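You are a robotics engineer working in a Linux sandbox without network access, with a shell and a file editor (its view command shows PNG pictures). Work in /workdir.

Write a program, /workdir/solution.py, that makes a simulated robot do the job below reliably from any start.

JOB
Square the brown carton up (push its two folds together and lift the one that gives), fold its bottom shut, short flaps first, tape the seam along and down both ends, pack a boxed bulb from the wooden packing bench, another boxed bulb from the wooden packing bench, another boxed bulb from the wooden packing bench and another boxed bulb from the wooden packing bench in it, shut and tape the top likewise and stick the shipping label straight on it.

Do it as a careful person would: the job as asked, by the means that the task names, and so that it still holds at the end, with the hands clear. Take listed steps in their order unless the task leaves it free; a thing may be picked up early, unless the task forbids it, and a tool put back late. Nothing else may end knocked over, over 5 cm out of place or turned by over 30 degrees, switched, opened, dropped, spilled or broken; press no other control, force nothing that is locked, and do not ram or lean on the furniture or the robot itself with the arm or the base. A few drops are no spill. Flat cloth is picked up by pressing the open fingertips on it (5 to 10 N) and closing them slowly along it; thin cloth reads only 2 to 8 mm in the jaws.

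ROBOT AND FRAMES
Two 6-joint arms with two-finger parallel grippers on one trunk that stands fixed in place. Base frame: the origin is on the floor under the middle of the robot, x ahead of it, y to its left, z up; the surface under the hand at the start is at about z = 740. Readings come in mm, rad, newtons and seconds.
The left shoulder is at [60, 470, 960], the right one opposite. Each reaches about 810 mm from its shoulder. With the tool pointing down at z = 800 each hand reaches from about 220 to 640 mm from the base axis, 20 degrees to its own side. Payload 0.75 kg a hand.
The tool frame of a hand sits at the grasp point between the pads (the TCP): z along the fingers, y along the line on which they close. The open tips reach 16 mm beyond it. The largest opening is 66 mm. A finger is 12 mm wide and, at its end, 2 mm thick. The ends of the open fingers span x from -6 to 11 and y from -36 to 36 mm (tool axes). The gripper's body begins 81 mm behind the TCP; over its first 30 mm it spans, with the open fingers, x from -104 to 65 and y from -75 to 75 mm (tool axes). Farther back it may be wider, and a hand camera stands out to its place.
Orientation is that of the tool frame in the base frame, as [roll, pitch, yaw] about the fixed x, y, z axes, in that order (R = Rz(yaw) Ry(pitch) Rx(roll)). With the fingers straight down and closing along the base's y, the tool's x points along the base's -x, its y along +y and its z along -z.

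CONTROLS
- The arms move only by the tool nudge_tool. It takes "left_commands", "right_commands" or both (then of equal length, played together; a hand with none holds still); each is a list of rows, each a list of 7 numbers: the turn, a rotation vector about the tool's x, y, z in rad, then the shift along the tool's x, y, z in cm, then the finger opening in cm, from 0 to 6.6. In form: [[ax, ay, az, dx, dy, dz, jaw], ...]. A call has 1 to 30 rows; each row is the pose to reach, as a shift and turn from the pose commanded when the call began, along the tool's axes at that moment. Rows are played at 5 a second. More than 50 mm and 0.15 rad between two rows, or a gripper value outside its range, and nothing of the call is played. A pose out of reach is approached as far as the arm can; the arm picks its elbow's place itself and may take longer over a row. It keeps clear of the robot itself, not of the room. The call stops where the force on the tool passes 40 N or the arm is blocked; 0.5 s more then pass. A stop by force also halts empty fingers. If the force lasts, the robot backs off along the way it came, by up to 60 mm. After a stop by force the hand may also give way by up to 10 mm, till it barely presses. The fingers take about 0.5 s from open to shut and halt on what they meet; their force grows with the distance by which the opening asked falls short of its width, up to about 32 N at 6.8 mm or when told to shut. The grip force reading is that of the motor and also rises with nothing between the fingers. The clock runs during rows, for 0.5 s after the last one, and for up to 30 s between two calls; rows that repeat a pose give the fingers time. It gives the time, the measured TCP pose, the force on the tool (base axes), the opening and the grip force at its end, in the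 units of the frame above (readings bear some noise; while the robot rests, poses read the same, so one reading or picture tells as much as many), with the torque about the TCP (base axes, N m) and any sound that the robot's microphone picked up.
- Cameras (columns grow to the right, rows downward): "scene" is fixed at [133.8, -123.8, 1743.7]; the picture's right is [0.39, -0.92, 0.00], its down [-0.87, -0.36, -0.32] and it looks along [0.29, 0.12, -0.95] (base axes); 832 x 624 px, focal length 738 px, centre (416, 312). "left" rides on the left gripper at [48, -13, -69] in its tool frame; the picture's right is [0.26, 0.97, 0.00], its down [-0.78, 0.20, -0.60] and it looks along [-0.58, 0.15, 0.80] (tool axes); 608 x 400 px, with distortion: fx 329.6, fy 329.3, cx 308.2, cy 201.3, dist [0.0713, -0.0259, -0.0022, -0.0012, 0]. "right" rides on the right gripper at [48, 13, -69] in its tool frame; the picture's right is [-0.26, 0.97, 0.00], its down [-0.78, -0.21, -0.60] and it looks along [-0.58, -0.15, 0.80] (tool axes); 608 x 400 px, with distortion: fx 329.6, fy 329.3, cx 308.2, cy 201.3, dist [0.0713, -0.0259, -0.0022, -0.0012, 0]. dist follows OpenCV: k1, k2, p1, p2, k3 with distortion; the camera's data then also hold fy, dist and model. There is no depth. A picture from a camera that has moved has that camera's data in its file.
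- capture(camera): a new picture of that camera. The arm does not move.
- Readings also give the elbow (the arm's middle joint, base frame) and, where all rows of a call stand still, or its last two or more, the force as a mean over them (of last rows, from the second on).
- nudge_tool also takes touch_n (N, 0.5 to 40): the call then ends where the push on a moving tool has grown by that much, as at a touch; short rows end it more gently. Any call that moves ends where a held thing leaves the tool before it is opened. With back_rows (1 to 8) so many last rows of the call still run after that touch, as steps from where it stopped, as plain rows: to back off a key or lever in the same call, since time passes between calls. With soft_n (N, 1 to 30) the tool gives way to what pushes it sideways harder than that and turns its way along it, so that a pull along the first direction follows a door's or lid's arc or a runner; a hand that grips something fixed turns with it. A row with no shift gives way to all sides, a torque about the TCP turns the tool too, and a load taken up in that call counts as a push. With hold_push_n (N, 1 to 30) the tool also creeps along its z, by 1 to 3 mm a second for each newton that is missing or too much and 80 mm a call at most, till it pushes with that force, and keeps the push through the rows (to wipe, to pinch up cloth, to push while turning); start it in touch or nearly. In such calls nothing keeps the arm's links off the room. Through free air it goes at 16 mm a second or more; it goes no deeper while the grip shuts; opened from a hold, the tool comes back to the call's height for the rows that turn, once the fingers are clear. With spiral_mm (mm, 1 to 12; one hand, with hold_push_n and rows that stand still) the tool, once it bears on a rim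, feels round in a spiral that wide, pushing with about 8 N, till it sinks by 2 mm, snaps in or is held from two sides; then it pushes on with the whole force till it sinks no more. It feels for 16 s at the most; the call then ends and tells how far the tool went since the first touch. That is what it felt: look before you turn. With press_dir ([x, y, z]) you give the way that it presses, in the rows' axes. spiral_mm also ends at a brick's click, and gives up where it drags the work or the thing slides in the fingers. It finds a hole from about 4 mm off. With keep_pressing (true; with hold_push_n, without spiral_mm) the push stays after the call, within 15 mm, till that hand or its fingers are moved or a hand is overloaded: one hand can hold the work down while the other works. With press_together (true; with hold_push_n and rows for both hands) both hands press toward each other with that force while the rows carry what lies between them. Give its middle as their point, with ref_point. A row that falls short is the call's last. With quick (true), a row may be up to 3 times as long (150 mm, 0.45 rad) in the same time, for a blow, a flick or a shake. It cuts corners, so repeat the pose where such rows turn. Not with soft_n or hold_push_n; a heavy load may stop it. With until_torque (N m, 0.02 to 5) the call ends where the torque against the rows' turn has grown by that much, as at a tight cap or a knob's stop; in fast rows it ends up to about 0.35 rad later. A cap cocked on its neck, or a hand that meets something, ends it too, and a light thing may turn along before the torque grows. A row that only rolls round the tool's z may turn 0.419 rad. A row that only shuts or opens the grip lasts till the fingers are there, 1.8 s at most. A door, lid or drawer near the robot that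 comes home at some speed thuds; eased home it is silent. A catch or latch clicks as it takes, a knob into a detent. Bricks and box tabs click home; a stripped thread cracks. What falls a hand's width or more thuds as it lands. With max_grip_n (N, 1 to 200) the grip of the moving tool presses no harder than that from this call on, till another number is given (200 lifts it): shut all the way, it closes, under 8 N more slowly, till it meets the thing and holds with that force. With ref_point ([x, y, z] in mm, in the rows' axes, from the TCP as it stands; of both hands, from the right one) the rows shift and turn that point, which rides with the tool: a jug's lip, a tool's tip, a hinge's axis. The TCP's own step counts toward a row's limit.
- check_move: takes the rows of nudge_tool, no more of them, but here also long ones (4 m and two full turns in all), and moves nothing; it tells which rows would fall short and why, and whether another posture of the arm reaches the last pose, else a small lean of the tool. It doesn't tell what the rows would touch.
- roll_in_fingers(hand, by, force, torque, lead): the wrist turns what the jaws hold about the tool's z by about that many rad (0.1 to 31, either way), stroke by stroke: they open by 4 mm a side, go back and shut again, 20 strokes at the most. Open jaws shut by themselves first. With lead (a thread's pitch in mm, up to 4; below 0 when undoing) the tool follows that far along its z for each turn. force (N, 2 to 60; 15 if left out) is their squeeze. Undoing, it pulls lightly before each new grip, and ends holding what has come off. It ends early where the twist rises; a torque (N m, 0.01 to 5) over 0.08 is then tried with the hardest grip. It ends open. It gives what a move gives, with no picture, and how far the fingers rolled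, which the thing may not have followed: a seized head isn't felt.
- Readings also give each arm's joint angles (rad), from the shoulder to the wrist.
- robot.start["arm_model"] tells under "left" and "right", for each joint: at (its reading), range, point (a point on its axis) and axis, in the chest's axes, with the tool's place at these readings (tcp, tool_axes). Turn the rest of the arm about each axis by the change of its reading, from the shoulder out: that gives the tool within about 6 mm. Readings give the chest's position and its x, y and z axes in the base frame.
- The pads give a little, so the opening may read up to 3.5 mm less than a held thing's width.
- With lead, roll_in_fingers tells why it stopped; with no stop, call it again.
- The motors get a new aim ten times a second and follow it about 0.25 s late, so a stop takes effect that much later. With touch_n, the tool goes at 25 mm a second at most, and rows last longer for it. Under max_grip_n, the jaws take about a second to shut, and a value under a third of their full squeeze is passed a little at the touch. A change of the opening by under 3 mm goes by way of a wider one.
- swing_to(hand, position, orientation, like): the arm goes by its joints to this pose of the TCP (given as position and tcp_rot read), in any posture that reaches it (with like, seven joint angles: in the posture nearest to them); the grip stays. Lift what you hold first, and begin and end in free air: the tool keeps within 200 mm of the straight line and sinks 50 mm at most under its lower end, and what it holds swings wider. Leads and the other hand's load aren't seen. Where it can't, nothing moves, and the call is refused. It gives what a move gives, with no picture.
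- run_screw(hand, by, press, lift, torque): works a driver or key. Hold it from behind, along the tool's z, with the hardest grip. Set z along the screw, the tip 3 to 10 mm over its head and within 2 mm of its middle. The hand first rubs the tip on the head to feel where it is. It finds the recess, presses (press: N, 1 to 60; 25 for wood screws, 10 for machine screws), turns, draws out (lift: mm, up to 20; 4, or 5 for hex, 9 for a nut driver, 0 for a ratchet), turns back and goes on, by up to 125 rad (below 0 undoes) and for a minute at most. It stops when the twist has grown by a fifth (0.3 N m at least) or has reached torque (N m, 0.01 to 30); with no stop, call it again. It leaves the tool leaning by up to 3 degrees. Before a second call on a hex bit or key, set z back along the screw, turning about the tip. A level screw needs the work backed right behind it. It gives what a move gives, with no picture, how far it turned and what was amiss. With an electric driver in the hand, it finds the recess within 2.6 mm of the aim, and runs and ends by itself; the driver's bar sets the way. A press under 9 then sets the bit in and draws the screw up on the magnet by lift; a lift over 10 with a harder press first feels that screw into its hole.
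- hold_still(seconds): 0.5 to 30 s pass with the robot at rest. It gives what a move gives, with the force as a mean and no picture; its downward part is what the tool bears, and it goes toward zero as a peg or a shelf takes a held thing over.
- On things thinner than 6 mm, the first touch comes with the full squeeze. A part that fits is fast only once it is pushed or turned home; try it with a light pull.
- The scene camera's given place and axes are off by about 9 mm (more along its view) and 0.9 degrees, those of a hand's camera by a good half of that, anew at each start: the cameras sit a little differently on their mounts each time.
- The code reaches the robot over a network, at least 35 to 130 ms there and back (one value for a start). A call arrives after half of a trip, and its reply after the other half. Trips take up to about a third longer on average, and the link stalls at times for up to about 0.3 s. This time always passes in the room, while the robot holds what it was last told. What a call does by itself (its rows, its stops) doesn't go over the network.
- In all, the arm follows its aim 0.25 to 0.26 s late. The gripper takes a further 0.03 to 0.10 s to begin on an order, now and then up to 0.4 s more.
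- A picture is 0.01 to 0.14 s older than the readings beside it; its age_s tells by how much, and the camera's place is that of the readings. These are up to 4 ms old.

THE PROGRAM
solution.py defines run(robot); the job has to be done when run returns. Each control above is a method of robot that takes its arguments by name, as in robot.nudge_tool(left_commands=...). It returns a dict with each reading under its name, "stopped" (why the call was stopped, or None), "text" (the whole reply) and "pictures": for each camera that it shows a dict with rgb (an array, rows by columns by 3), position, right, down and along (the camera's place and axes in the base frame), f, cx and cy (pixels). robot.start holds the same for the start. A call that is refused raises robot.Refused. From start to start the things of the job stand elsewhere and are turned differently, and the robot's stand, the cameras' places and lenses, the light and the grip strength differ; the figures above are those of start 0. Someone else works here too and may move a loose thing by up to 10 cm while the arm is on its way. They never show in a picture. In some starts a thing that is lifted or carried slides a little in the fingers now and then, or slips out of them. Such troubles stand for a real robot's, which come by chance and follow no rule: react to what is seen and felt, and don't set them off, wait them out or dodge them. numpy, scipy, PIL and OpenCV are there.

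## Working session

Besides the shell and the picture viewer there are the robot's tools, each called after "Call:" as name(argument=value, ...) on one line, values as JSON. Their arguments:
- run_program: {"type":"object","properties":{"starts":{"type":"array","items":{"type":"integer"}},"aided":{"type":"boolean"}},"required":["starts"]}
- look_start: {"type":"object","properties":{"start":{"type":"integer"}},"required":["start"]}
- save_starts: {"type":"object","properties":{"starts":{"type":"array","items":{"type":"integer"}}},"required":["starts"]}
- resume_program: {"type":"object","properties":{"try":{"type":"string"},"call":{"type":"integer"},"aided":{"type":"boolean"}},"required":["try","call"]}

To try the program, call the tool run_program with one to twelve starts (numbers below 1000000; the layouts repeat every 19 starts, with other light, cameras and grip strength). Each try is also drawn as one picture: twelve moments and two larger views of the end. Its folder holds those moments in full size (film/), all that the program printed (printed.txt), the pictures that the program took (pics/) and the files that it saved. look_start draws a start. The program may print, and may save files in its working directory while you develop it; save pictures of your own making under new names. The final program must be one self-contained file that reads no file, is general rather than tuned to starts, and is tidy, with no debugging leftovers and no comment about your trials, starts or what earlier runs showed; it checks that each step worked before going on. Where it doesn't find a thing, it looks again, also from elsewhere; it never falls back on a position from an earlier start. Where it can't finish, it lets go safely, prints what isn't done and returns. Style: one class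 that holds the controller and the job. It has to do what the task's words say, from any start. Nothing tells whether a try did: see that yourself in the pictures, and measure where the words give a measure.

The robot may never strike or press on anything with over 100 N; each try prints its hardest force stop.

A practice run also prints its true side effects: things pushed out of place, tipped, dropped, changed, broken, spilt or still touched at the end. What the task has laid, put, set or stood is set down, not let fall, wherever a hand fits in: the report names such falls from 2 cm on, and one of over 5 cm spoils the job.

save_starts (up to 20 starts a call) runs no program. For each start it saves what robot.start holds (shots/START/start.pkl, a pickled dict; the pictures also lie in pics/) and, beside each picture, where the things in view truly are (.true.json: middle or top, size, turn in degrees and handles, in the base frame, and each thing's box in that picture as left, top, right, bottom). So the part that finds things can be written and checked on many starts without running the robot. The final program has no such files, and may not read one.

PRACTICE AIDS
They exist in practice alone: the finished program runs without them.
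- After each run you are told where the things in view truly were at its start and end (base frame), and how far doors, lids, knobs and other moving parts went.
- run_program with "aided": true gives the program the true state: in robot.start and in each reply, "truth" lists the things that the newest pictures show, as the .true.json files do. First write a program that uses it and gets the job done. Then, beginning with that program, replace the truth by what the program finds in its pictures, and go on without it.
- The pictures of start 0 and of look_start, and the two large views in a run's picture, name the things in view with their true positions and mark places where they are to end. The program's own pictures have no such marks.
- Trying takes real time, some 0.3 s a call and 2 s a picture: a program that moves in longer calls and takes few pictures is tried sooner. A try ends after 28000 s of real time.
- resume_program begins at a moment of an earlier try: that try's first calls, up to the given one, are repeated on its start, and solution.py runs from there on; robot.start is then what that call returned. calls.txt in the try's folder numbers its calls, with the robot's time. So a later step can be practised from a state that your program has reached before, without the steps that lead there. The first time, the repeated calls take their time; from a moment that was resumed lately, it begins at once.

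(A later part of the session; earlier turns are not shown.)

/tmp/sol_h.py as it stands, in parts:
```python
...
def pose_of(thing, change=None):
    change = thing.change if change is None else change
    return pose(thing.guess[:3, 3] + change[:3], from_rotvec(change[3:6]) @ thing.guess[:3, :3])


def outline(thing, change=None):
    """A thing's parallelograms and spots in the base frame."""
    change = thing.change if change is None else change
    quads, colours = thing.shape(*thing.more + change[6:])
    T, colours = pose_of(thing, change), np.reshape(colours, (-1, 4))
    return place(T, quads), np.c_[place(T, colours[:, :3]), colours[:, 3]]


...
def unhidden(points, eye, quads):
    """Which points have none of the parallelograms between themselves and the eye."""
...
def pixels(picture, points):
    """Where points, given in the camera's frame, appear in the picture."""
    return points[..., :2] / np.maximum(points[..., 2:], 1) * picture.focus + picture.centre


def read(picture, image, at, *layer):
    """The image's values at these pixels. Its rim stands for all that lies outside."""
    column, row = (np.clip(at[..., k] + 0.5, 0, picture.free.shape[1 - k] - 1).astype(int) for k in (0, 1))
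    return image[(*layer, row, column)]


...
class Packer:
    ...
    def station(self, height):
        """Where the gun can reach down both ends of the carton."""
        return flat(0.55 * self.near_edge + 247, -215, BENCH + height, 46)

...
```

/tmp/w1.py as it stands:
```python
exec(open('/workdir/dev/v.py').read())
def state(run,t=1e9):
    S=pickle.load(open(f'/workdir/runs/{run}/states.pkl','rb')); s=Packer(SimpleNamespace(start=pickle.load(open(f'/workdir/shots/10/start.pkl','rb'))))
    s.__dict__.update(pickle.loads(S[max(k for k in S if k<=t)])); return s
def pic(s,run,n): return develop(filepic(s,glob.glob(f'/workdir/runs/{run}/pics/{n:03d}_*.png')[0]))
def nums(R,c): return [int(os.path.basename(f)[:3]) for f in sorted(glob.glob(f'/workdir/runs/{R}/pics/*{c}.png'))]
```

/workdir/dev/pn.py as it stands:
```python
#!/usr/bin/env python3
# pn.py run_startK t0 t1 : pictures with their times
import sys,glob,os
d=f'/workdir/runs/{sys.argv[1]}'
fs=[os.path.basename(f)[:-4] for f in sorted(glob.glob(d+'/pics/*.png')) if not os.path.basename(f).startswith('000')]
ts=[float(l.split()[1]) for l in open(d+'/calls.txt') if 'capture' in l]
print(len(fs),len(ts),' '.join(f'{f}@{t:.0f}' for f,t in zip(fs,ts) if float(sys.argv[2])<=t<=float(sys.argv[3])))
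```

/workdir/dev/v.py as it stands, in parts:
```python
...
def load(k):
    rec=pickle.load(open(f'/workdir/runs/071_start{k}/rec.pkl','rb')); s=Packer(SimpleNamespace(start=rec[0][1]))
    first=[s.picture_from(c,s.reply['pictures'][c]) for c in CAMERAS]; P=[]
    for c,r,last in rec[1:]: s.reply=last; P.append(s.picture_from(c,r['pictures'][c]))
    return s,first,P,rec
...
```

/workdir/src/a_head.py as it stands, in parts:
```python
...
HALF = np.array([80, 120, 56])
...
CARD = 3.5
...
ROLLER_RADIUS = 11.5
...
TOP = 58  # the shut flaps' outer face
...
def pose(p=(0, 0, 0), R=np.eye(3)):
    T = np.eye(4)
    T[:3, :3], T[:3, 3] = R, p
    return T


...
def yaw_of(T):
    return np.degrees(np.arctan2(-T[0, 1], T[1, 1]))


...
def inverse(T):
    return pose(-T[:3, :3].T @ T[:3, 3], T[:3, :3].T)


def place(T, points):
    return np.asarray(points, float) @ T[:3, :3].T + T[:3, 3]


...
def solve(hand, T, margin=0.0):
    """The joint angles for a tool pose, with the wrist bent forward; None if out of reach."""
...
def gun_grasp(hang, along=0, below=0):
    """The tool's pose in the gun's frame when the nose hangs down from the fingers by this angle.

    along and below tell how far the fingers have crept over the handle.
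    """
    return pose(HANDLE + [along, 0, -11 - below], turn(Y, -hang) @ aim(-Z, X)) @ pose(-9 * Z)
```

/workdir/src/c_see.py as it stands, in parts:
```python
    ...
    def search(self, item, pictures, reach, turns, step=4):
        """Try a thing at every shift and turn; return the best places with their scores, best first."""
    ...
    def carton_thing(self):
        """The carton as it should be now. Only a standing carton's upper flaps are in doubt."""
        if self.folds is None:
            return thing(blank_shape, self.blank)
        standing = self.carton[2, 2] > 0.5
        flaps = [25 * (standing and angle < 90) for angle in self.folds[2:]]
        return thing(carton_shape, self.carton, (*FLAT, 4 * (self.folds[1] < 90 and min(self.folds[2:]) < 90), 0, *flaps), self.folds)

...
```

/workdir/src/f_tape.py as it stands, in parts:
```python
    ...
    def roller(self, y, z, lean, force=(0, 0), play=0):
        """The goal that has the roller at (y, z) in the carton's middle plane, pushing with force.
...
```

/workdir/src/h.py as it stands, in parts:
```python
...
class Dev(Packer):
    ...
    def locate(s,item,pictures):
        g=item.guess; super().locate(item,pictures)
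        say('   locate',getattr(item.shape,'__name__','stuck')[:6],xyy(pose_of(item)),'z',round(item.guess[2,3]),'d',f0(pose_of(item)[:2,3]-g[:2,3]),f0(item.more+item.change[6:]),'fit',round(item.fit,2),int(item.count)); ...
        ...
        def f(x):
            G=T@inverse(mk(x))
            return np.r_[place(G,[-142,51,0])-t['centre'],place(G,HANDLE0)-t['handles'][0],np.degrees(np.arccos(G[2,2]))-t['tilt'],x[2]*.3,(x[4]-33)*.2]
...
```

View /tmp/m.png

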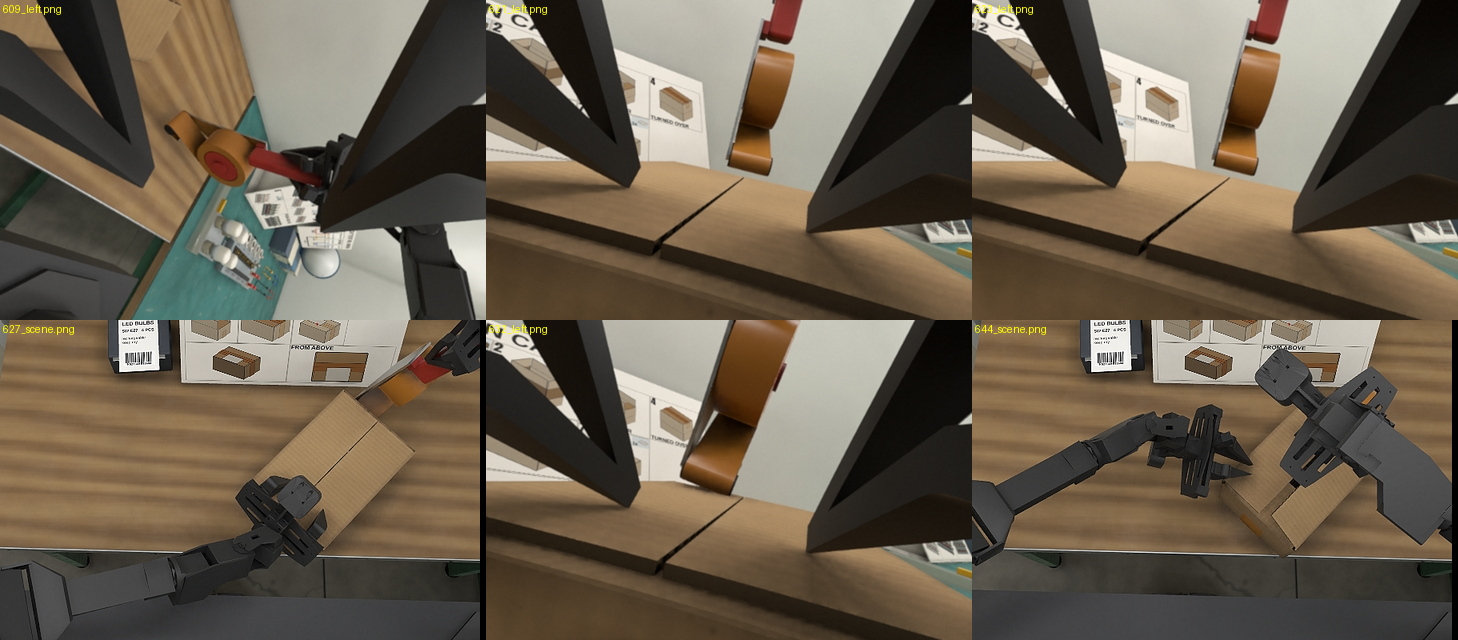

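```bash
cd /workdir; cat > /tmp/g.py <<'EOF'
import glob,re
rows=[]
for d in sorted(glob.glob('/workdir/runs/08[58]_start*')+glob.glob('/workdir/runs/09[15]_start*')):
    g=None;h=None;xs=[]
    for l in open(d+'/log.txt'):
        m=re.search(r'grip right (\S+) (\S+)',l)
        if m and float(m[2])>15: g=float(m[1]),float(m[2])
        m=re.search(r'gun in hand True (\S+) hang (\S+) at \[(\S+) +(\S+) +(\S+)',l)
        if m: h=[float(m[1]),float(m[2]),float(m[5].strip(']'))]; xs=[]
        m=re.search(r'^     true \[ *(\S+) +(\S+) +(\S+) *\] \[(\S+) +(\S+) +(\S+) *\] roller',l)
        if m and h: t=[float(m[i].strip(']')) for i in (1,2,3,4,6)]
        m=re.search(r'feel .*true roller \[(\S+) (\S+) (\S+)\] hang,pry \[(\S+) (\S+)\]',l)
        if m and h and float(m[2])<-120:
            rows.append((float(m[4])-t[0],d[14:17]+d.split('start')[1],g,h,t,m[1])); h=None
for r in sorted(rows,key=lambda r:r[0]):
    if r[0]>3.2 or r[0]<0.5 or r[2][0]>22.7 or r[3][0]<0.8: print(f'{r[0]:.1f}',*r[1:])
import numpy as np
print(len(rows),np.percentile([r[2][0] for r in rows],[5,25,50,75,95]),np.percentile([r[3][0] for r in rows],[5,25,50,75,95]))
for lo,hi in ((50,60),(60,66),(66,70),(70,73),(73,80)):
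    v=[r[0] for r in rows if lo<=r[4][0]<hi]; print(lo,len(v),np.round([np.mean(v),np.std(v),max(v)],1))
EOF
python3 /tmp/g.py
```

```text
-2.6 09545 (21.8, 21.0) [0.85, 54.8, -12.4] [55.6, -0.4, -0.6, -217.1, -9.3] -3
-0.4 09541 (21.7, 23.9) [0.83, 66.0, -11.7] [64.4, -0.5, 0.8, -237.4, 4.7] 1
-0.3 09541 (21.7, 23.4) [0.91, 57.8, -13.9] [58.3, -0.6, -0.2, -227.4, -16.4] 3
-0.1 0882 (22.0, 21.7) [0.76, 66.3, -11.6] [63.1, 0.2, -0.2, -221.8, 5.5] 1
-0.1 09542 (22.2, 21.6) [0.6, 49.4, -11.6] [54.1, 0.7, 1.3, -217.4, -14.4] -3
0.0 09539 (21.9, 19.6) [0.83, 68.7, -11.7] [67.0, -0.3, -0.0, -239.0, 4.8] -5
0.3 0884 (21.8, 19.7) [0.86, 71.1, -12.4] [70.7, 0.1, 0.2, -219.5, -13.6] -13
0.3 09537 (22.0, 21.4) [0.91, 72.9, -11.5] [72.7, -1.0, 0.3, -223.6, -15.2] -14
3.3 09539 (21.9, 19.5) [0.9, 72.8, -12.4] [72.7, 0.5, -0.4, -222.0, -13.0] 1
4.4 09126 (22.3, 22.1) [0.79, 70.4, -12.4] [70.6, 0.4, 1.3, -221.8, -10.2] 15
8.3 09543 (23.2, 23.4) [0.64, 67.7, -11.9] [71.7, 0.2, 1.4, -220.0, -15.4] 45
66 [21.7   21.7   21.8   21.8   22.075] [0.7925 0.86   0.88   0.9    0.93  ]
50 4 [-0.5  1.3  1. ]
60 6 [0.9 1.  2.1]
66 5 [1.1 0.7 1.9]
70 36 [1.9 1.4 8.3]
73 15 [1.7 0.7 2.9]
```

```bash
cd /workdir; for k in 45 41 38; do echo "### $k"; sed -n '/^== 1 /,/^== 6 /p' runs/095_start$k/log.txt | grep -v "hover\|grip left\|held bulb" | cut -c1-190 | grep -B2 -A2 "STOP" | head -34; done
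```

```text
### 45
   locate blank_ (345 -114 -11) z 740 d [-23 90] [] fit 0.97 610
t241.3 square:1157 l [386 95 754] e[2 1 1] F[1 0 0] j0.0 | r [302 -330 757] e[-4 -15 0] F[1 0 0] j0.0
   STOP stopped in row 8 (right hand): the force on the tool passed its limit at 44 N (the readings are from after the stop); the commanded pose is now the measured one
RETREAT <run_path>.Mishap: the arm was stopped ['square:1157', 'together:629', 'follow:622', 'play:1842', 'play:598']
   T: carton[371 -7 742]y-101t0
--
   locate blank_ (340 -105 -1) z 740 d [-12 -19] [] fit 0.98 612
t296.9 square:1157 l [349 112 753] e[7 4 0] F[0 0 1] j0.0 | r [337 -324 757] e[0 -14 1] F[0 0 0] j0.0
   STOP stopped in row 9 (right hand): the force on the tool passed its limit at 40 N (the readings are from after the stop); the commanded pose is now the measured one
RETREAT <run_path>.Mishap: the arm was stopped ['square:1157', 'together:629', 'follow:622', 'play:1842', 'play:598']
   T: carton[346 4 742]y-91t0
--
   locate blank_ (342 -76 -1) z 740 d [1 29] [] fit 1.0 613
t338.3 square:1158 l [347 117 753] e[5 15 0] F[1 0 0] j0.0 | r [337 -301 757] e[-5 14 0] F[-2 -1 2] j0.0
   STOP stopped in row 3 (left hand): the force on the tool passed its limit at 40 N (the readings are from after the stop); the commanded pose is now the measured one
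RETREAT <run_path>.Mishap: the arm was stopped ['square:1158', 'together:629', 'follow:622', 'play:1842', 'play:598']
   T: carton[346 28 742]y-91t0
### 41
   confirm bulb_ (478 198 13) d [2.  0.8] -0.1 fit 1.0 26 tint 0.96 [100 100 100]
t157.6 pick_bulb:1042 l [477 198 854] e[0 0 -2] F[2 -2 0] j29.1
   STOP stopped in row 4 (left hand): the held thing left the tool; the commanded pose is now the measured one
RETREAT <run_path>.Mishap: the arm was stopped ['set_aside:1071', 'pick_bulb:1933', 'pick_bulb:1042', 'move:1926', 'move:625', 'follow:622', 'play:1842', 'play:598']
   bulbs (290 381 89) (477 197 13) (344 111 177) (484 106 22)
--
   confirm bulb_ (485 107 22) d [0.5 0.8] -0.0 fit 1.0 25 tint 0.96 [100 100 100]
t231.4 pick_bulb:1036 l [486 106 795] e[1 -2 14] F[-2 0 5] j66.0
   STOP stopped in row 3 (left hand): the force on the tool changed by as much as was asked; the commanded pose now lies on the row's line, as far along as the tool got
RETREAT <run_path>.Mishap: the arm was stopped ['set_aside:1071', 'pick_bulb:1933', 'pick_bulb:1036', 'move:1926', 'move:625', 'follow:622', 'play:1842', 'play:598']
   bulbs (286 381 89) (365 382 91) (437 380 91) (522 147 20)
--
   locate blank_ (405 -122 -7) z 740 d [-18 58] [] fit 0.98 599
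t307.6 square:1157 l [432 89 754] e[1 1 2] F[1 -2 -1] j0.0 | r [378 -341 757] e[-4 -16 1] F[1 0 0] j0.0
   STOP stopped in row 9 (right hand): the force on the tool passed its limit at 41 N (the readings are from after the stop); the commanded pose is now the measured one
RETREAT <run_path>.Mishap: the arm was stopped ['square:1157', 'together:629', 'follow:622', 'play:1842', 'play:598']
   T: carton[422 -9 742]y-97t0
--
   locate blank_ (410 -92 -7) z 740 d [5 30] [] fit 0.99 593
t344.2 square:1157 l [439 116 755] e[1 -2 2] F[0 1 1] j0.0 | r [381 -308 758] e[-3 -12 1] F[0 0 0] j0.0
   STOP stopped in row 9 (right hand): the force on the tool passed its limit at 40 N (the readings are from after the stop); the commanded pose is now the measured one
RETREAT <run_path>.Mishap: the arm was stopped ['square:1157', 'together:629', 'follow:622', 'play:1842', 'play:598']
   T: carton[431 22 742]y-98t0
### 38
   locate blank_ (366 -114 -0) z 740 d [-22 105] [] fit 0.99 599
t241.5 square:1157 l [366 97 753] e[-1 -2 0] F[-1 2 0] j0.0 | r [366 -333 757] e[0 -14 0] F[1 1 0] j0.0
   STOP stopped in row 9 (right hand): the force on the tool passed its limit at 40 N (the readings are from after the stop); the commanded pose is now the measured one
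RETREAT <run_path>.Mishap: the arm was stopped ['square:1157', 'together:629', 'follow:622', 'play:1842', 'play:598']
   T: carton[370 4 742]y-90t0
```

```bash
cd /workdir; sed -n 1,215p src/d_job.py
```

```text
    # ------------------------------------------------------------------ places on the bench

    def park(self, *hands):
        self.swing({h: pose([300, 420 * SIDE[h], 1000], DOWN) for h in hands or HANDS})

    def work_spot(self, height):
        """Where both hands reach all round the carton."""
        return flat(max(378, self.near_edge + 128), min(15, self.left_end - 352), BENCH + height, 0)

    def station(self, height):
        """Where the gun can reach down both ends of the carton."""
        return flat(0.55 * self.near_edge + 247, -215, BENCH + height, 46)

    # ------------------------------------------------------------------ the bulbs

    def around_bulb(self, index):
        """What a hand has to keep clear of at a bulb: the label's feeder, the carton and the other bulbs."""
        boxes = [(self.label @ pose([8, 0, -38]), [66, 60, 38])]
        if self.folds is not None:
            boxes.append((self.carton, HALF + FLAP * Z))
        return boxes + [(bulb, BULB) for k, bulb in self.bulbs.items() if k != index]

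    def plan_bulb_grasp(self, index, leans):
        """The plainest way in reach to take a bulb: the tool's pose, its hold, and the jaw.

        A hand that is twisted or tilted a little against the bulb turns it into line as it shuts.
        """
        ways = []
        hands = [(61, 0, 0), *product([OPEN], (0, 12, -12), (0, 14, -14))]
        sides = [turn(X, 90 * k) for k in range(4)] if on_end(self.bulbs[index]) else [np.eye(3), turn(Z, 180)]
        for (lean, back), side, (jaw, twist, tilt) in product(leans, sides, hands):
            hold = bulb_grasp(lean, back)
            grasp = self.bulbs[index] @ pose(R=side) @ pose(hold[2, 3] * Z, turn(Z, twist) @ turn(X, tilt))
            grasp = grasp @ shifted(hold, -hold[2, 3] * Z)
            angles = [solve("left", shifted(grasp, up * Z), 0.08) for up in (0, 75)]
            if all(q is not None and q[4] > 0.25 for q in angles):
                room = clearance(place(grasp, hand_outline(jaw)), self.around_bulb(index))
                cost = lean + 2 * abs(twist) + 2 * abs(tilt) + 5 * grasp[:2, 0].sum() - 6 * min(room, 9) - jaw
                ways.append((cost, grasp, hold, jaw))
        if not ways:
            raise Mishap("a bulb is out of reach")
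        return min(ways, key=lambda way: way[0])[1:]

    def pick_bulb(self, index, leans):
        grasp, hold, jaw = self.plan_bulb_grasp(index, leans)
        self.swing({"left": shifted(grasp, 75 * Z)}, OPEN)
        seen = self.confirm(bulb_thing(self.bulbs[index], KNOWN), "left")
        grasp, self.bulbs[index] = seen @ inverse(self.bulbs[index]) @ grasp, seen
        self.move("left", goal(shifted(grasp, 45 * Z), jaw=jaw), speed=90)
        self.move("left", grasp, speed=90, touch_n=18)
        self.grip("left", 0, 8)
        self.check_bulb()
        self.taken_from = grasp
        under_label = 22 - clearance(place(seen, BULB_ROOM * 0.8), [(self.label, [*LABEL, 100])])
        away = -np.clip(under_label, 0, 25) * self.label[:3, 0]
        self.move("left", shifted(grasp, away + 14 * Z), shifted(grasp, away + 75 * Z), speed=120)
        return hold

    def check_bulb(self):
        if not 42 < self.opening("left") < 56:
            raise Mishap("the bulb is not in the fingers")

    def release_bulb(self, jaw):
        self.check_bulb()
        if self.miss("left")[2] > 14:
            raise Mishap("something is under the bulb")
        self.grip("left", jaw)
        self.taken_from = None

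    def set_down(self, grasp):
        self.swing({"left": shifted(grasp, 75 * Z)})
        self.move("left", shifted(grasp, 12 * Z), speed=120)
        self.move("left", grasp, speed=30)
        self.release_bulb(62)
        self.move("left", shifted(grasp, 75 * Z))

    def set_aside(self, index):
        """Lay a bulb in a row at the bench's left end, out of the carton's way."""
        slots = [flat(max(275, self.near_edge + 36) + 73 * k, min(380, self.left_end - 52), BENCH + BULB[2], 90)
                 for k in range(4)]
        free = [slot for slot in slots if clearance(place(slot, BULB_ROOM), self.around_bulb(index)) > 0]
        if not free:
            raise Mishap("there is no room for a bulb")
        leans = [(lean, back) for lean in range(0, 36, 7) for back in (lean / 2, 22)]
        hold = self.pick_bulb(index, [(44, 26), (50, 26)] if on_end(self.bulbs[index]) else leans)
        self.set_down(free[0] @ pose(R=turn(Z, 180)) @ hold)
        self.bulbs[index] = free[0]
        self.bulbs[index] = self.confirm(bulb_thing(free[0], KNOWN), "left")

    def clear_bulb(self, index):
        if self.again:
            self.look_for_bulbs()
        self.set_aside(index)

    def pack_bulb(self, index, end, side):
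        """Set a bulb down in one quarter of the carton, the hand tilted to stay between the flaps."""
        if self.again:
            self.look_for_bulbs()
            if on_end(self.bulbs[index]) or self.bulbs[index][1, 3] < self.left_end - 130:
                self.set_aside(index)
        tilt = 15
        hold = self.pick_bulb(index, [(20 if end < 0 else 0, 8)])
        rest = FLOOR + BULB[2] * (cos(tilt) + sin(tilt))

        def inside(y, z, lean=0):
            R = turn(X, -lean) @ turn(Y, -side * tilt) @ turn(Z, end * 90)
            return self.carton @ pose([side * 32, y, z], R) @ hold

        way = [inside(50, 195, 15), inside(end * 54, 85), inside(end * 54, rest + 12)]
        self.move("left", shifted(self.aimed("left"), 150 * Z))
        self.swing({"left": way[0]})
        self.unmoved()
        self.move("left", *way[1:], speed=80)
        self.move("left", inside(end * 54, rest - 1), speed=30)
        self.release_bulb(OPEN)
        del self.bulbs[index]
        self.move("left", *way[::-1], speed=100)
        self.move("left", shifted(way[0], 150 * Y))

    # ------------------------------------------------------------------ squaring the carton up

    def on_fold(self, hand, blank, gap=0, force=0, up=0):
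        """The goal of a hand whose shut fingertips stand on the bench against its fold of the blank."""
        side = SIDE[hand]
        lean = 42 if hand == "left" else -12
        R = aim([0, -sin(lean), -cos(lean)], -X)
        return goal(blank @ tips_at([0, side * (203.5 + gap), 1 + up], R), -side * force * blank[:3, 1], 0)

    def blank_spot(self):
        """Where both hands reach the folds of the blank, and its flaps stay short of the label."""
        label = place(self.label, sheet(-LABEL[0], 0, -LABEL[1], LABEL[1]))[:, 0].min()
        return flat(min(max(385, self.near_edge + 140), label - 158), min(-110, self.left_end - 470), BENCH, 0)

    def drag_blank(self):
        """Slide the blank into the clear under the right hand's fingertips."""
        def pressing(blank, up=0, force=0):
            return goal(blank @ tips_at([0, 0, 11 + up], DOWN), -force * Z, OPEN)

        self.swing({"right": pressing(self.blank, 70)[0]}, OPEN)
        self.unmoved()
        self.move("right", pressing(self.blank, 14), speed=100)
        self.move("right", pressing(self.blank), pressing(self.blank, force=12), speed=30)
        self.blank = self.blank_spot()
        self.move("right", pressing(self.blank, force=12), speed=60, spin=0.2)
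        self.move("right", pressing(self.blank), pressing(self.blank, 70), speed=80)

    def square(self):
        """Take the blank between its folds, set it straight, and raise it to a tube.

        The squeeze only opens it if the left fingertip meets its fold right between the two layers.
        """
        lying, blank = self.blank, self.blank_spot()

        def folds(blank, gap=0, force=0, up=0):
            return lambda h: self.on_fold(h, blank, gap, force, up)

        def raised(angle, force, inward=0):
            """The right hand's goal at the fold that swings up about the lower layer's crease."""
            R = turn(Y, -np.interp(angle, [30, 85], [0, 28])) @ turn(X, np.interp(angle, [20, 85], [12, -18])) @ DOWN
            fold = np.array([0, inward - 40 - 160 * cos(angle), 7 + 160 * sin(angle)])
            return goal(blank @ pose(fold - R @ [0, 7, 4], R), force, 0)

        def across(angle, force):
            force = force * unit([0, 240 + 160 * cos(angle), -160 * sin(angle)])
            return {"left": self.on_fold("left", blank, 0, force[1], bench + np.interp(angle, [12, 24], [1.3, -0.5])),
                    "right": raised(angle, force - Z, np.interp(angle, [25, 50], [spare, 0]))}

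        self.swing({h: folds(lying, 16, up=90)(h)[0] for h in HANDS}, 0)
        self.unmoved()
        self.together(folds(lying, 16, up=12), speed=100)
        self.together(folds(lying, 14), folds(lying, -2), folds(lying, -2, 4), speed=25)
        self.together(folds(blank, -2, 4), speed=60, spin=0.15)
        spare = 4 + self.miss("right")[1] - self.miss("left")[1]
        self.together(folds(blank, 7, up=2), folds(blank, 7, up=-2.5), speed=20)
        bench = self.miss("left")[2] - 2.5
        self.together(folds(blank, 7, up=bench + 1.3), speed=20)
        self.doubts = [thing(blank_shape, blank)]
        self.carton, self.folds = blank @ pose([0, 80, HALF[0] + 2], turn(Y, -90)), np.array([4.0, 0, 0, 0, 0, 0])
        self.follow([across(*stage) for stage in ((2.5, 0), (2.5, 6), (9, 8), (11, 24), (17, 14), (28, 8))], speed=20)
        if self.miss("left")[1] - self.miss("right")[1] > 6:
            self.follow([across(angle, 6) for angle in (20, 10, 3)], speed=40)
            raise Mishap("the blank does not open")
        self.follow([across(angle, 9) for angle in range(40, 91, 10)], speed=45)
        self.follow([{"left": self.on_fold("left", blank, up=bench), "right": raised(92, [0, 4, -10])}])
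        self.move("left", self.on_fold("left", blank, 30, up=10), self.on_fold("left", blank, 100, up=130), speed=90)
        self.move("right", *[raised(angle, [0, 3, np.interp(angle, [90, 130], [-10, -6])])
                             for angle in range(100, 131, 10)], speed=50)
        self.wait(3)
        self.move("right", *[raised(angle, [0, 0, -2]) for angle in range(120, 69, -10)], speed=60)
        self.move("right", shifted(self.aimed("right"), [0, -60, 50]))

    # ------------------------------------------------------------------ moving the carton

    def on_end_wall(self, hand, carton, hold, pitch, gap, force):
        """The goal of a hand whose open fingertips press on its end wall of the carton."""
        spot, lean, camera = hold
        out = SIDE[hand] * Y
        R = aim(-out * cos(pitch) - lean * sin(pitch), camera * lean)
        point = spot + out * (HALF[1] + CARD / 2 + 6 * sin(pitch) + gap)
        return goal(carton @ tips_at(point, R), carton[:3, :3] @ -out * force, OPEN)

    def carry(self, path, hold, pitches):
        """Clamp the carton between the hands by its end walls and take it along a path of poses.

        Each hand takes the first of the pitches, a pair for the start and the end, that it can reach with.
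        """
        def holding(hand, pair, stop, gap=0, force=0, up=0):
            return self.on_end_wall(hand, shifted(path[stop], up * Z), hold, np.linspace(*pair, len(path))[stop], gap, force)

        def hands(*stage, **more):
            return lambda h: holding(h, chosen[h], *stage, **more)

        stages = [(0, 35, 0, 70), *[(stop, 0) for stop in range(len(path))], (-1, 35, 0, 70)]
        chosen = {h: max(pitches, key=lambda pair: all(solve(h, holding(h, pair, *stage)[0], 0.1) is not None for stage in stages))
                  for h in HANDS}
```

```bash
cd /workdir; sed -n '1157,1158p' solution.py; grep -c . /dev/null; for d in runs/095_start* runs/091_start*; do echo -n "$(basename $d | cut -c5-) "; sed -n '/^== 5 /,/^== 6 /p' $d/log.txt | grep -E "locate blank|STOP|RETREAT" | awk '/locate/{printf "%s %s %s | ", $3,$4,$5} /STOP/{printf "STOP "} END{print ""}'; done; python3 dev/pn.py 095_start45 215 345
```

```text
        self.together(folds(lying, 14), folds(lying, -2), folds(lying, -2, 4), speed=25)
        self.together(folds(blank, -2, 4), speed=60, spin=0.15)
0
start36 (390 -111 -1) | (389 -161 -1) | (392 -89 -2) | 
start37 (363 -112 1) | (363 -112 1) | (340 -93 0) | 
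start38 (366 -114 -0) | (366 -114 -0) | STOP (368 -75 -0) | (368 -75 -0) | (357 -107 0) | (357 -107 0) | (374 -98 0) | 
start39 (407 -138 9) | (433 -294 8) | (412 -117 -2) | 
start40 (395 -142 -1) | (392 -301 -3) | (380 -126 1) | 
start41 (405 -122 -7) | (405 -122 -7) | STOP (410 -92 -7) | (410 -92 -7) | STOP (418 -61 -9) | (418 -61 -9) | (394 -109 0) | (394 -109 0) | (416 -97 0) | 
start42 (362 -116 -0) | (362 -116 -0) | (333 -100 -4) | 
start43 (396 -113 -12) | (396 -113 -12) | (396 -113 -12) | (396 -113 -12) | (420 -102 -3) | 
start44 (396 -137 -0) | (391 -293 0) | (386 -119 -0) | 
start45 (345 -114 -11) | (345 -114 -11) | STOP (352 -85 -12) | (352 -85 -12) | (340 -105 -1) | (340 -105 -1) | STOP (342 -76 -1) | (342 -76 -1) | STOP (342 -52 -1) | (342 -52 -1) | (338 -106 0) | (338 -106 0) | (341 -92 -0) | 
start19 (365 -118 -4) | (365 -118 -4) | (340 -94 -0) | 
start20 (395 -135 2) | (396 -191 2) | (384 -128 -0) | 
start22 (402 -115 -2) | (402 -115 -2) | (417 -96 -1) | 
start24 (401 -115 -8) | (401 -115 -8) | (397 -98 -2) | 
start26 (344 -111 -4) | (344 -111 -4) | STOP (348 -80 -5) | (348 -80 -5) | STOP (353 -52 -5) | (353 -52 -5) | (337 -105 0) | (337 -105 0) | (353 -100 1) | 
start29 (344 -121 -4) | 
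start30 
start31 (408 -135 8) | (408 -135 8) | (410 -118 -2) | 
start33 (410 -118 -1) | (410 -118 -1) | (397 -94 -0) | 
start34 (365 -116 -3) | (365 -116 -3) | (376 -92 -0) | 
125 125 155_left@228 156_right@228 157_scene@228 160_scene@237 176_left@264 177_right@264 178_scene@264 181_scene@272 188_left@284 189_right@284 190_scene@285 193_scene@292 208_left@324 209_right@324 210_scene@325 213_scene@333
```

```bash
cd /workdir; cat > /tmp/ts.py <<'EOF'
exec(open('/tmp/w1.py').read())
def pn(run):
    d=f'/workdir/runs/{run}'
    fs=[os.path.basename(f)[:-4] for f in sorted(glob.glob(d+'/pics/*.png')) if not os.path.basename(f).startswith('000')]
    ts=[float(l.split()[1]) for l in open(d+'/calls.txt') if 'capture' in l]
    return [(int(f[:3]),f[4:],t) for f,t in zip(fs,ts)]
def spots(s,ns,run):
    pics=[pic(s,run,n) for n in ns]
    it=s.locate(s.carton_thing(),pics); C=pose_of(it)
    end=HALF[1]+CARD; quads=outline(it)[0]; out=[]
    for y,z in ((-end,TOP-30),(-90,TOP+1),(0,TOP+1),(90,TOP+1),(end,TOP-30)):
        P=place(C,[[x,y,z] for x in (-8,8,-50,50)]); o=[]
        for p in pics:
            at=pixels(p,place(inverse(p.pose),P))
            if (read(p,p.free,at)&unhidden(P,p.pose[:3,3],quads)).all():
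                L=np.log(read(p,p.tone,at)+1.); o.append(L)
        out.append(o)
    return out
import re
R={}
for d in sorted(glob.glob('/workdir/runs/095_start*')+glob.glob('/workdir/runs/091_start*')):
    run=os.path.basename(d); log=open(d+'/log.txt').read(); P=pn(run)
    for a,b in ((10,11),(22,23)):
        m0=re.search(rf'^== {a} .* (\S+)$',log,re.M); m1=re.search(rf'^== {b} .* (\S+)$',log,re.M)
        if not m1: continue
        t0,t1=float(m0[1]),float(m1[1])
        T=[(x[0],y[0],z[0]) for x,y,z in zip(P,P[1:],P[2:]) if (x[1],y[1],z[1])==('left','right','scene') and z[2]-x[2]<2 and t0<x[2]<t1+.5]
        s=state(run,t1+.3)
        if abs(yaw_of(s.carton)-46)>6: continue
        for ns in T[1:]: R[run,a,ns[0],1]=spots(s,ns,run)
        s.folds=np.array([0,0,50,50,88,88.]); R[run,a,T[0][0],0]=spots(s,T[0],run)
pickle.dump(R,open('/tmp/ts.pkl','wb'))
EOF
time python3 /tmp/ts.py; cat > /tmp/ts2.py <<'EOF'
import pickle,numpy as np
R=pickle.load(open('/tmp/ts.pkl','rb'))
def score(L):
    g=L[:,1]-L[:,0]; return min(g[2:])-min(g[:2])
def score2(L):
    return (L[:2,0].max()-L[2:,0].max())
for k,v in R.items():
    print(k[0][:3]+k[0][9:],*k[1:],' | '.join(' '.join(f'{100*score(L):.0f}/{100*score2(L):.0f}' for L in o) for o in (v if k[3] else [v[0],v[4]]))) if (not k[3] and max([max(score(L),score2(L)) for o in (v[0],v[4]) for L in o]+[0])>0.03) or (k[3] and min(max([score(L) for L in o]+[-9] if o else [9]) for o in v)<0.09) else 0
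print(len(R))
EOF
python3 /tmp/ts2.py
```

```text
Traceback (most recent call last):
  File "/tmp/ts.py", line 31, in <module>
    s.folds=np.array([0,0,50,50,88,88.]); R[run,a,T[0][0],0]=spots(s,T[0],run)
                                                                     ~^^^
IndexError: list index out of range

real	0m20.512s
user	0m22.129s
sys	0m0.505s
Traceback (most recent call last):
  File "/tmp/ts2.py", line 2, in <module>
    R=pickle.load(open('/tmp/ts.pkl','rb'))
                  ~~~~^^^^^^^^^^^^^^^^^^^^
FileNotFoundError: [Errno 2] No such file or directory: '/tmp/ts.pkl'
```

```bash
cd /workdir; sed -i 's/if abs(yaw_of(s.carton)-46)>6: continue/if abs(yaw_of(s.carton)-46)>6 or not T: continue/' /tmp/ts.py; time python3 /tmp/ts.py; python3 /tmp/ts2.py
cat > /tmp/q2.py <<'EOF'
exec(open('/tmp/w1.py').read())
for run,t in (('095_start37',445),('095_start39',480)):
    s=state(run,t); s.carton=s.station(136); end=HALF[1]+CARD/2; r=ROLLER_RADIUS
    for h in (60,68,74.5):
        s.held=gun_grasp(h)
        for lean in (50,58,66):
            o=[]
            for y,z in ((end+r+10,TOP+r+12),(end+30,TOP+r+65),(0,TOP+r+65),(-end-40,TOP+r+65),(-end-70,TOP+r+65)):
                q=solve('right',s.roller(y,z,lean)[0]); o.append('  None  ' if q is None else f'{q[2]:.1f}/{q[4]:.2f}')
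            print(run[-2:],h,lean,*o)
EOF
python3 /tmp/q2.py
```

```text
09119 10 282 1  | 0/-0 -4/2 0/-14 | 1/-4 0/-1 | -6/-1 -0/-2 | 0/-5
09119 10 370 1  | 15/9 19/5 20/6 | 17/6 18/4 | 18/4 16/8 | 0/-4
09119 22 667 1  | -4/2 -0/1 0/-13 | -11/1 -1/-5 | -8/1 -0/-3 | 1/1
09119 22 654 0  | 1/-15 -1/5
09120 10 280 1  | -0/0 -5/-0 0/-10 | 1/-3 0/-1 18/-173 | -3/-2 0/-4 | -1/-0
09124 10 255 1  | -0/-1 -3/3 -1/6 | 1/-5 -0/0 7/6 | -0/-4 -0/-4 | -1/-2
09124 10 348 1 13/6 | -0/-4 -0/-3 0/-2 | 0/-1 -1/0 | -1/-1 | -1/-3
09124 10 368 1  | 0/-3 -0/-3 0/-1 | -1/0 -0/1 0/0 | 0/-0 0/-1 | 1/-5
09124 22 653 1  | -6/3 -1/2 -1/-4 | -5/3 1/-3 -3/-4 | -6/-9 1/-2 | 0/-2
09124 22 640 0  | -12/12
09131 22 574 1 -0/-4 | -5/2 1/1 -0/-15 | -7/3 -0/-7 -1/-74 | 1/-4 1/-1 | -0/3
09131 22 561 0  | -7/3
09133 10 258 1  | 0/-1 -3/3 -1/-12 | -0/-4 -1/1 14/-170 | -4/-3 -0/-5 | -1/-4
09133 22 556 1 -0/-5 | -5/4 -2/-1 -1/-14 | -15/3 0/-4 | -4/-6 -0/-5 | -1/1
09536 10 254 1  | -1/-1 -3/3 0/-7 | 0/-4 -0/-1 12/-165 | 0/-2 0/-4 | -1/-2
09536 10 241 0  | -2/5
09536 22 558 1  | -4/1 -0/2 2/-12 | -6/1 -0/-2 -1/-103 | -2/-11 -0/1 | 1/0
09538 10 287 1  | 1/-0 -3/2 -1/-11 | -0/-1 -0/0 11/-164 | 0/-2 0/-3 | -1/-3
09538 22 582 0  | 0/4
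09539 10 257 1 1/-4 | 1/-0 -5/2 1/-12 | 1/-2 0/1 22/-19 | -4/-7 0/-5 -0/-18 | 1/-2
09539 10 347 1 4/19 | 15/8 19/4 20/6 | 19/4 17/5 16/9 | 20/4 16/7 9/14 | 24/1
09539 10 440 1 4/19 | 16/7 18/4 19/6 | 18/4 18/4 17/6 | 19/5 16/8 9/12 | 24/0
09539 10 244 0 1/-7 0/-22 | -1/29
09539 22 738 1 -1/-6 | -6/1 -1/1 2/-13 | -9/2 -0/-4 1/-55 | -4/-3 0/-3 0/-12 | -0/3
09539 22 725 0 -6/-2 | 13/3
09540 10 277 1  | 0/-2 -3/2 0/-13 | -1/-5 -0/2 | 0/-3 -0/-3 | -0/0
09540 10 264 0 12/-42 | -3/18
09540 22 574 1  | -4/3 -2/2 | -10/3 -0/-4 | -3/1 1/-5 | 0/1
09540 22 561 0  | -5/3
09541 10 448 1 0/-3 | 14/7 19/5 20/5 | 16/6 18/5 16/7 | 16/7 17/7 | -1/-3
09541 22 762 1 1/-3 | -5/1 -0/3 1/-8 | -8/1 -0/-3 -0/-113 | -6/-11 0/-3 | 0/1
09542 10 273 1  | 0/-1 -4/2 1/-9 | -0/-2 -1/-2 | -3/0 1/-4 | -0/-3
09543 10 267 1  | 0/-1 -5/3 0/-10 | 0/-1 -0/-1 | -6/-4 -1/-5 | -0/-3
09543 10 288 1  | 0/-0 -4/2 1/-9 | 0/-2 1/-0 | -2/-4 -1/-5 | -0/-3
09544 22 547 0 -1/-4 | -1/4
71
37 60 50 1.0/1.79 0.6/1.97 1.3/1.63 1.5/1.30 1.5/1.24
37 60 58 1.1/1.72 0.7/1.91 1.2/1.60 1.4/1.32 1.4/1.29
37 60 66 1.2/1.63 0.8/1.83 1.2/1.57 1.2/1.38 1.2/1.37
37 68 50 0.8/1.97   None   1.1/1.80 1.3/1.48 1.4/1.43
37 68 58 0.9/1.90   None   1.1/1.78 1.2/1.52 1.2/1.48
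37 68 66 1.0/1.81 0.4/2.10 1.0/1.76 1.1/1.59 1.0/1.57
37 74.5 50 0.5/2.16   None   0.9/1.94 1.2/1.63 1.2/1.58
37 74.5 58 0.6/2.07   None   0.9/1.93 1.1/1.67 1.1/1.63
37 74.5 66 0.8/1.98   None   0.8/1.93 0.9/1.75 0.8/1.74
39 60 50 1.0/1.75 0.6/1.92 1.2/1.58 1.4/1.26 1.4/1.21
39 60 58 1.1/1.67 0.7/1.87 1.2/1.56 1.3/1.31 1.3/1.28
39 60 66 1.1/1.59 0.8/1.80 1.1/1.54 1.1/1.39 1.1/1.38
39 68 50 0.8/1.93   None   1.1/1.76 1.3/1.45 1.3/1.40
39 68 58 0.9/1.86   None   1.0/1.75 1.1/1.51 1.1/1.47
39 68 66 0.9/1.79 0.3/2.12 0.9/1.75 0.9/1.60 0.9/1.60
39 74.5 50 0.5/2.12   None   0.9/1.91 1.1/1.60 1.1/1.56
39 74.5 58 0.6/2.04   None   0.8/1.92 1.0/1.67 0.9/1.64
39 74.5 66 0.7/1.96   None   0.7/1.94 0.7/1.79 0.7/1.79
real	2m12.301s
user	2m24.170s
sys	0m2.465s
```

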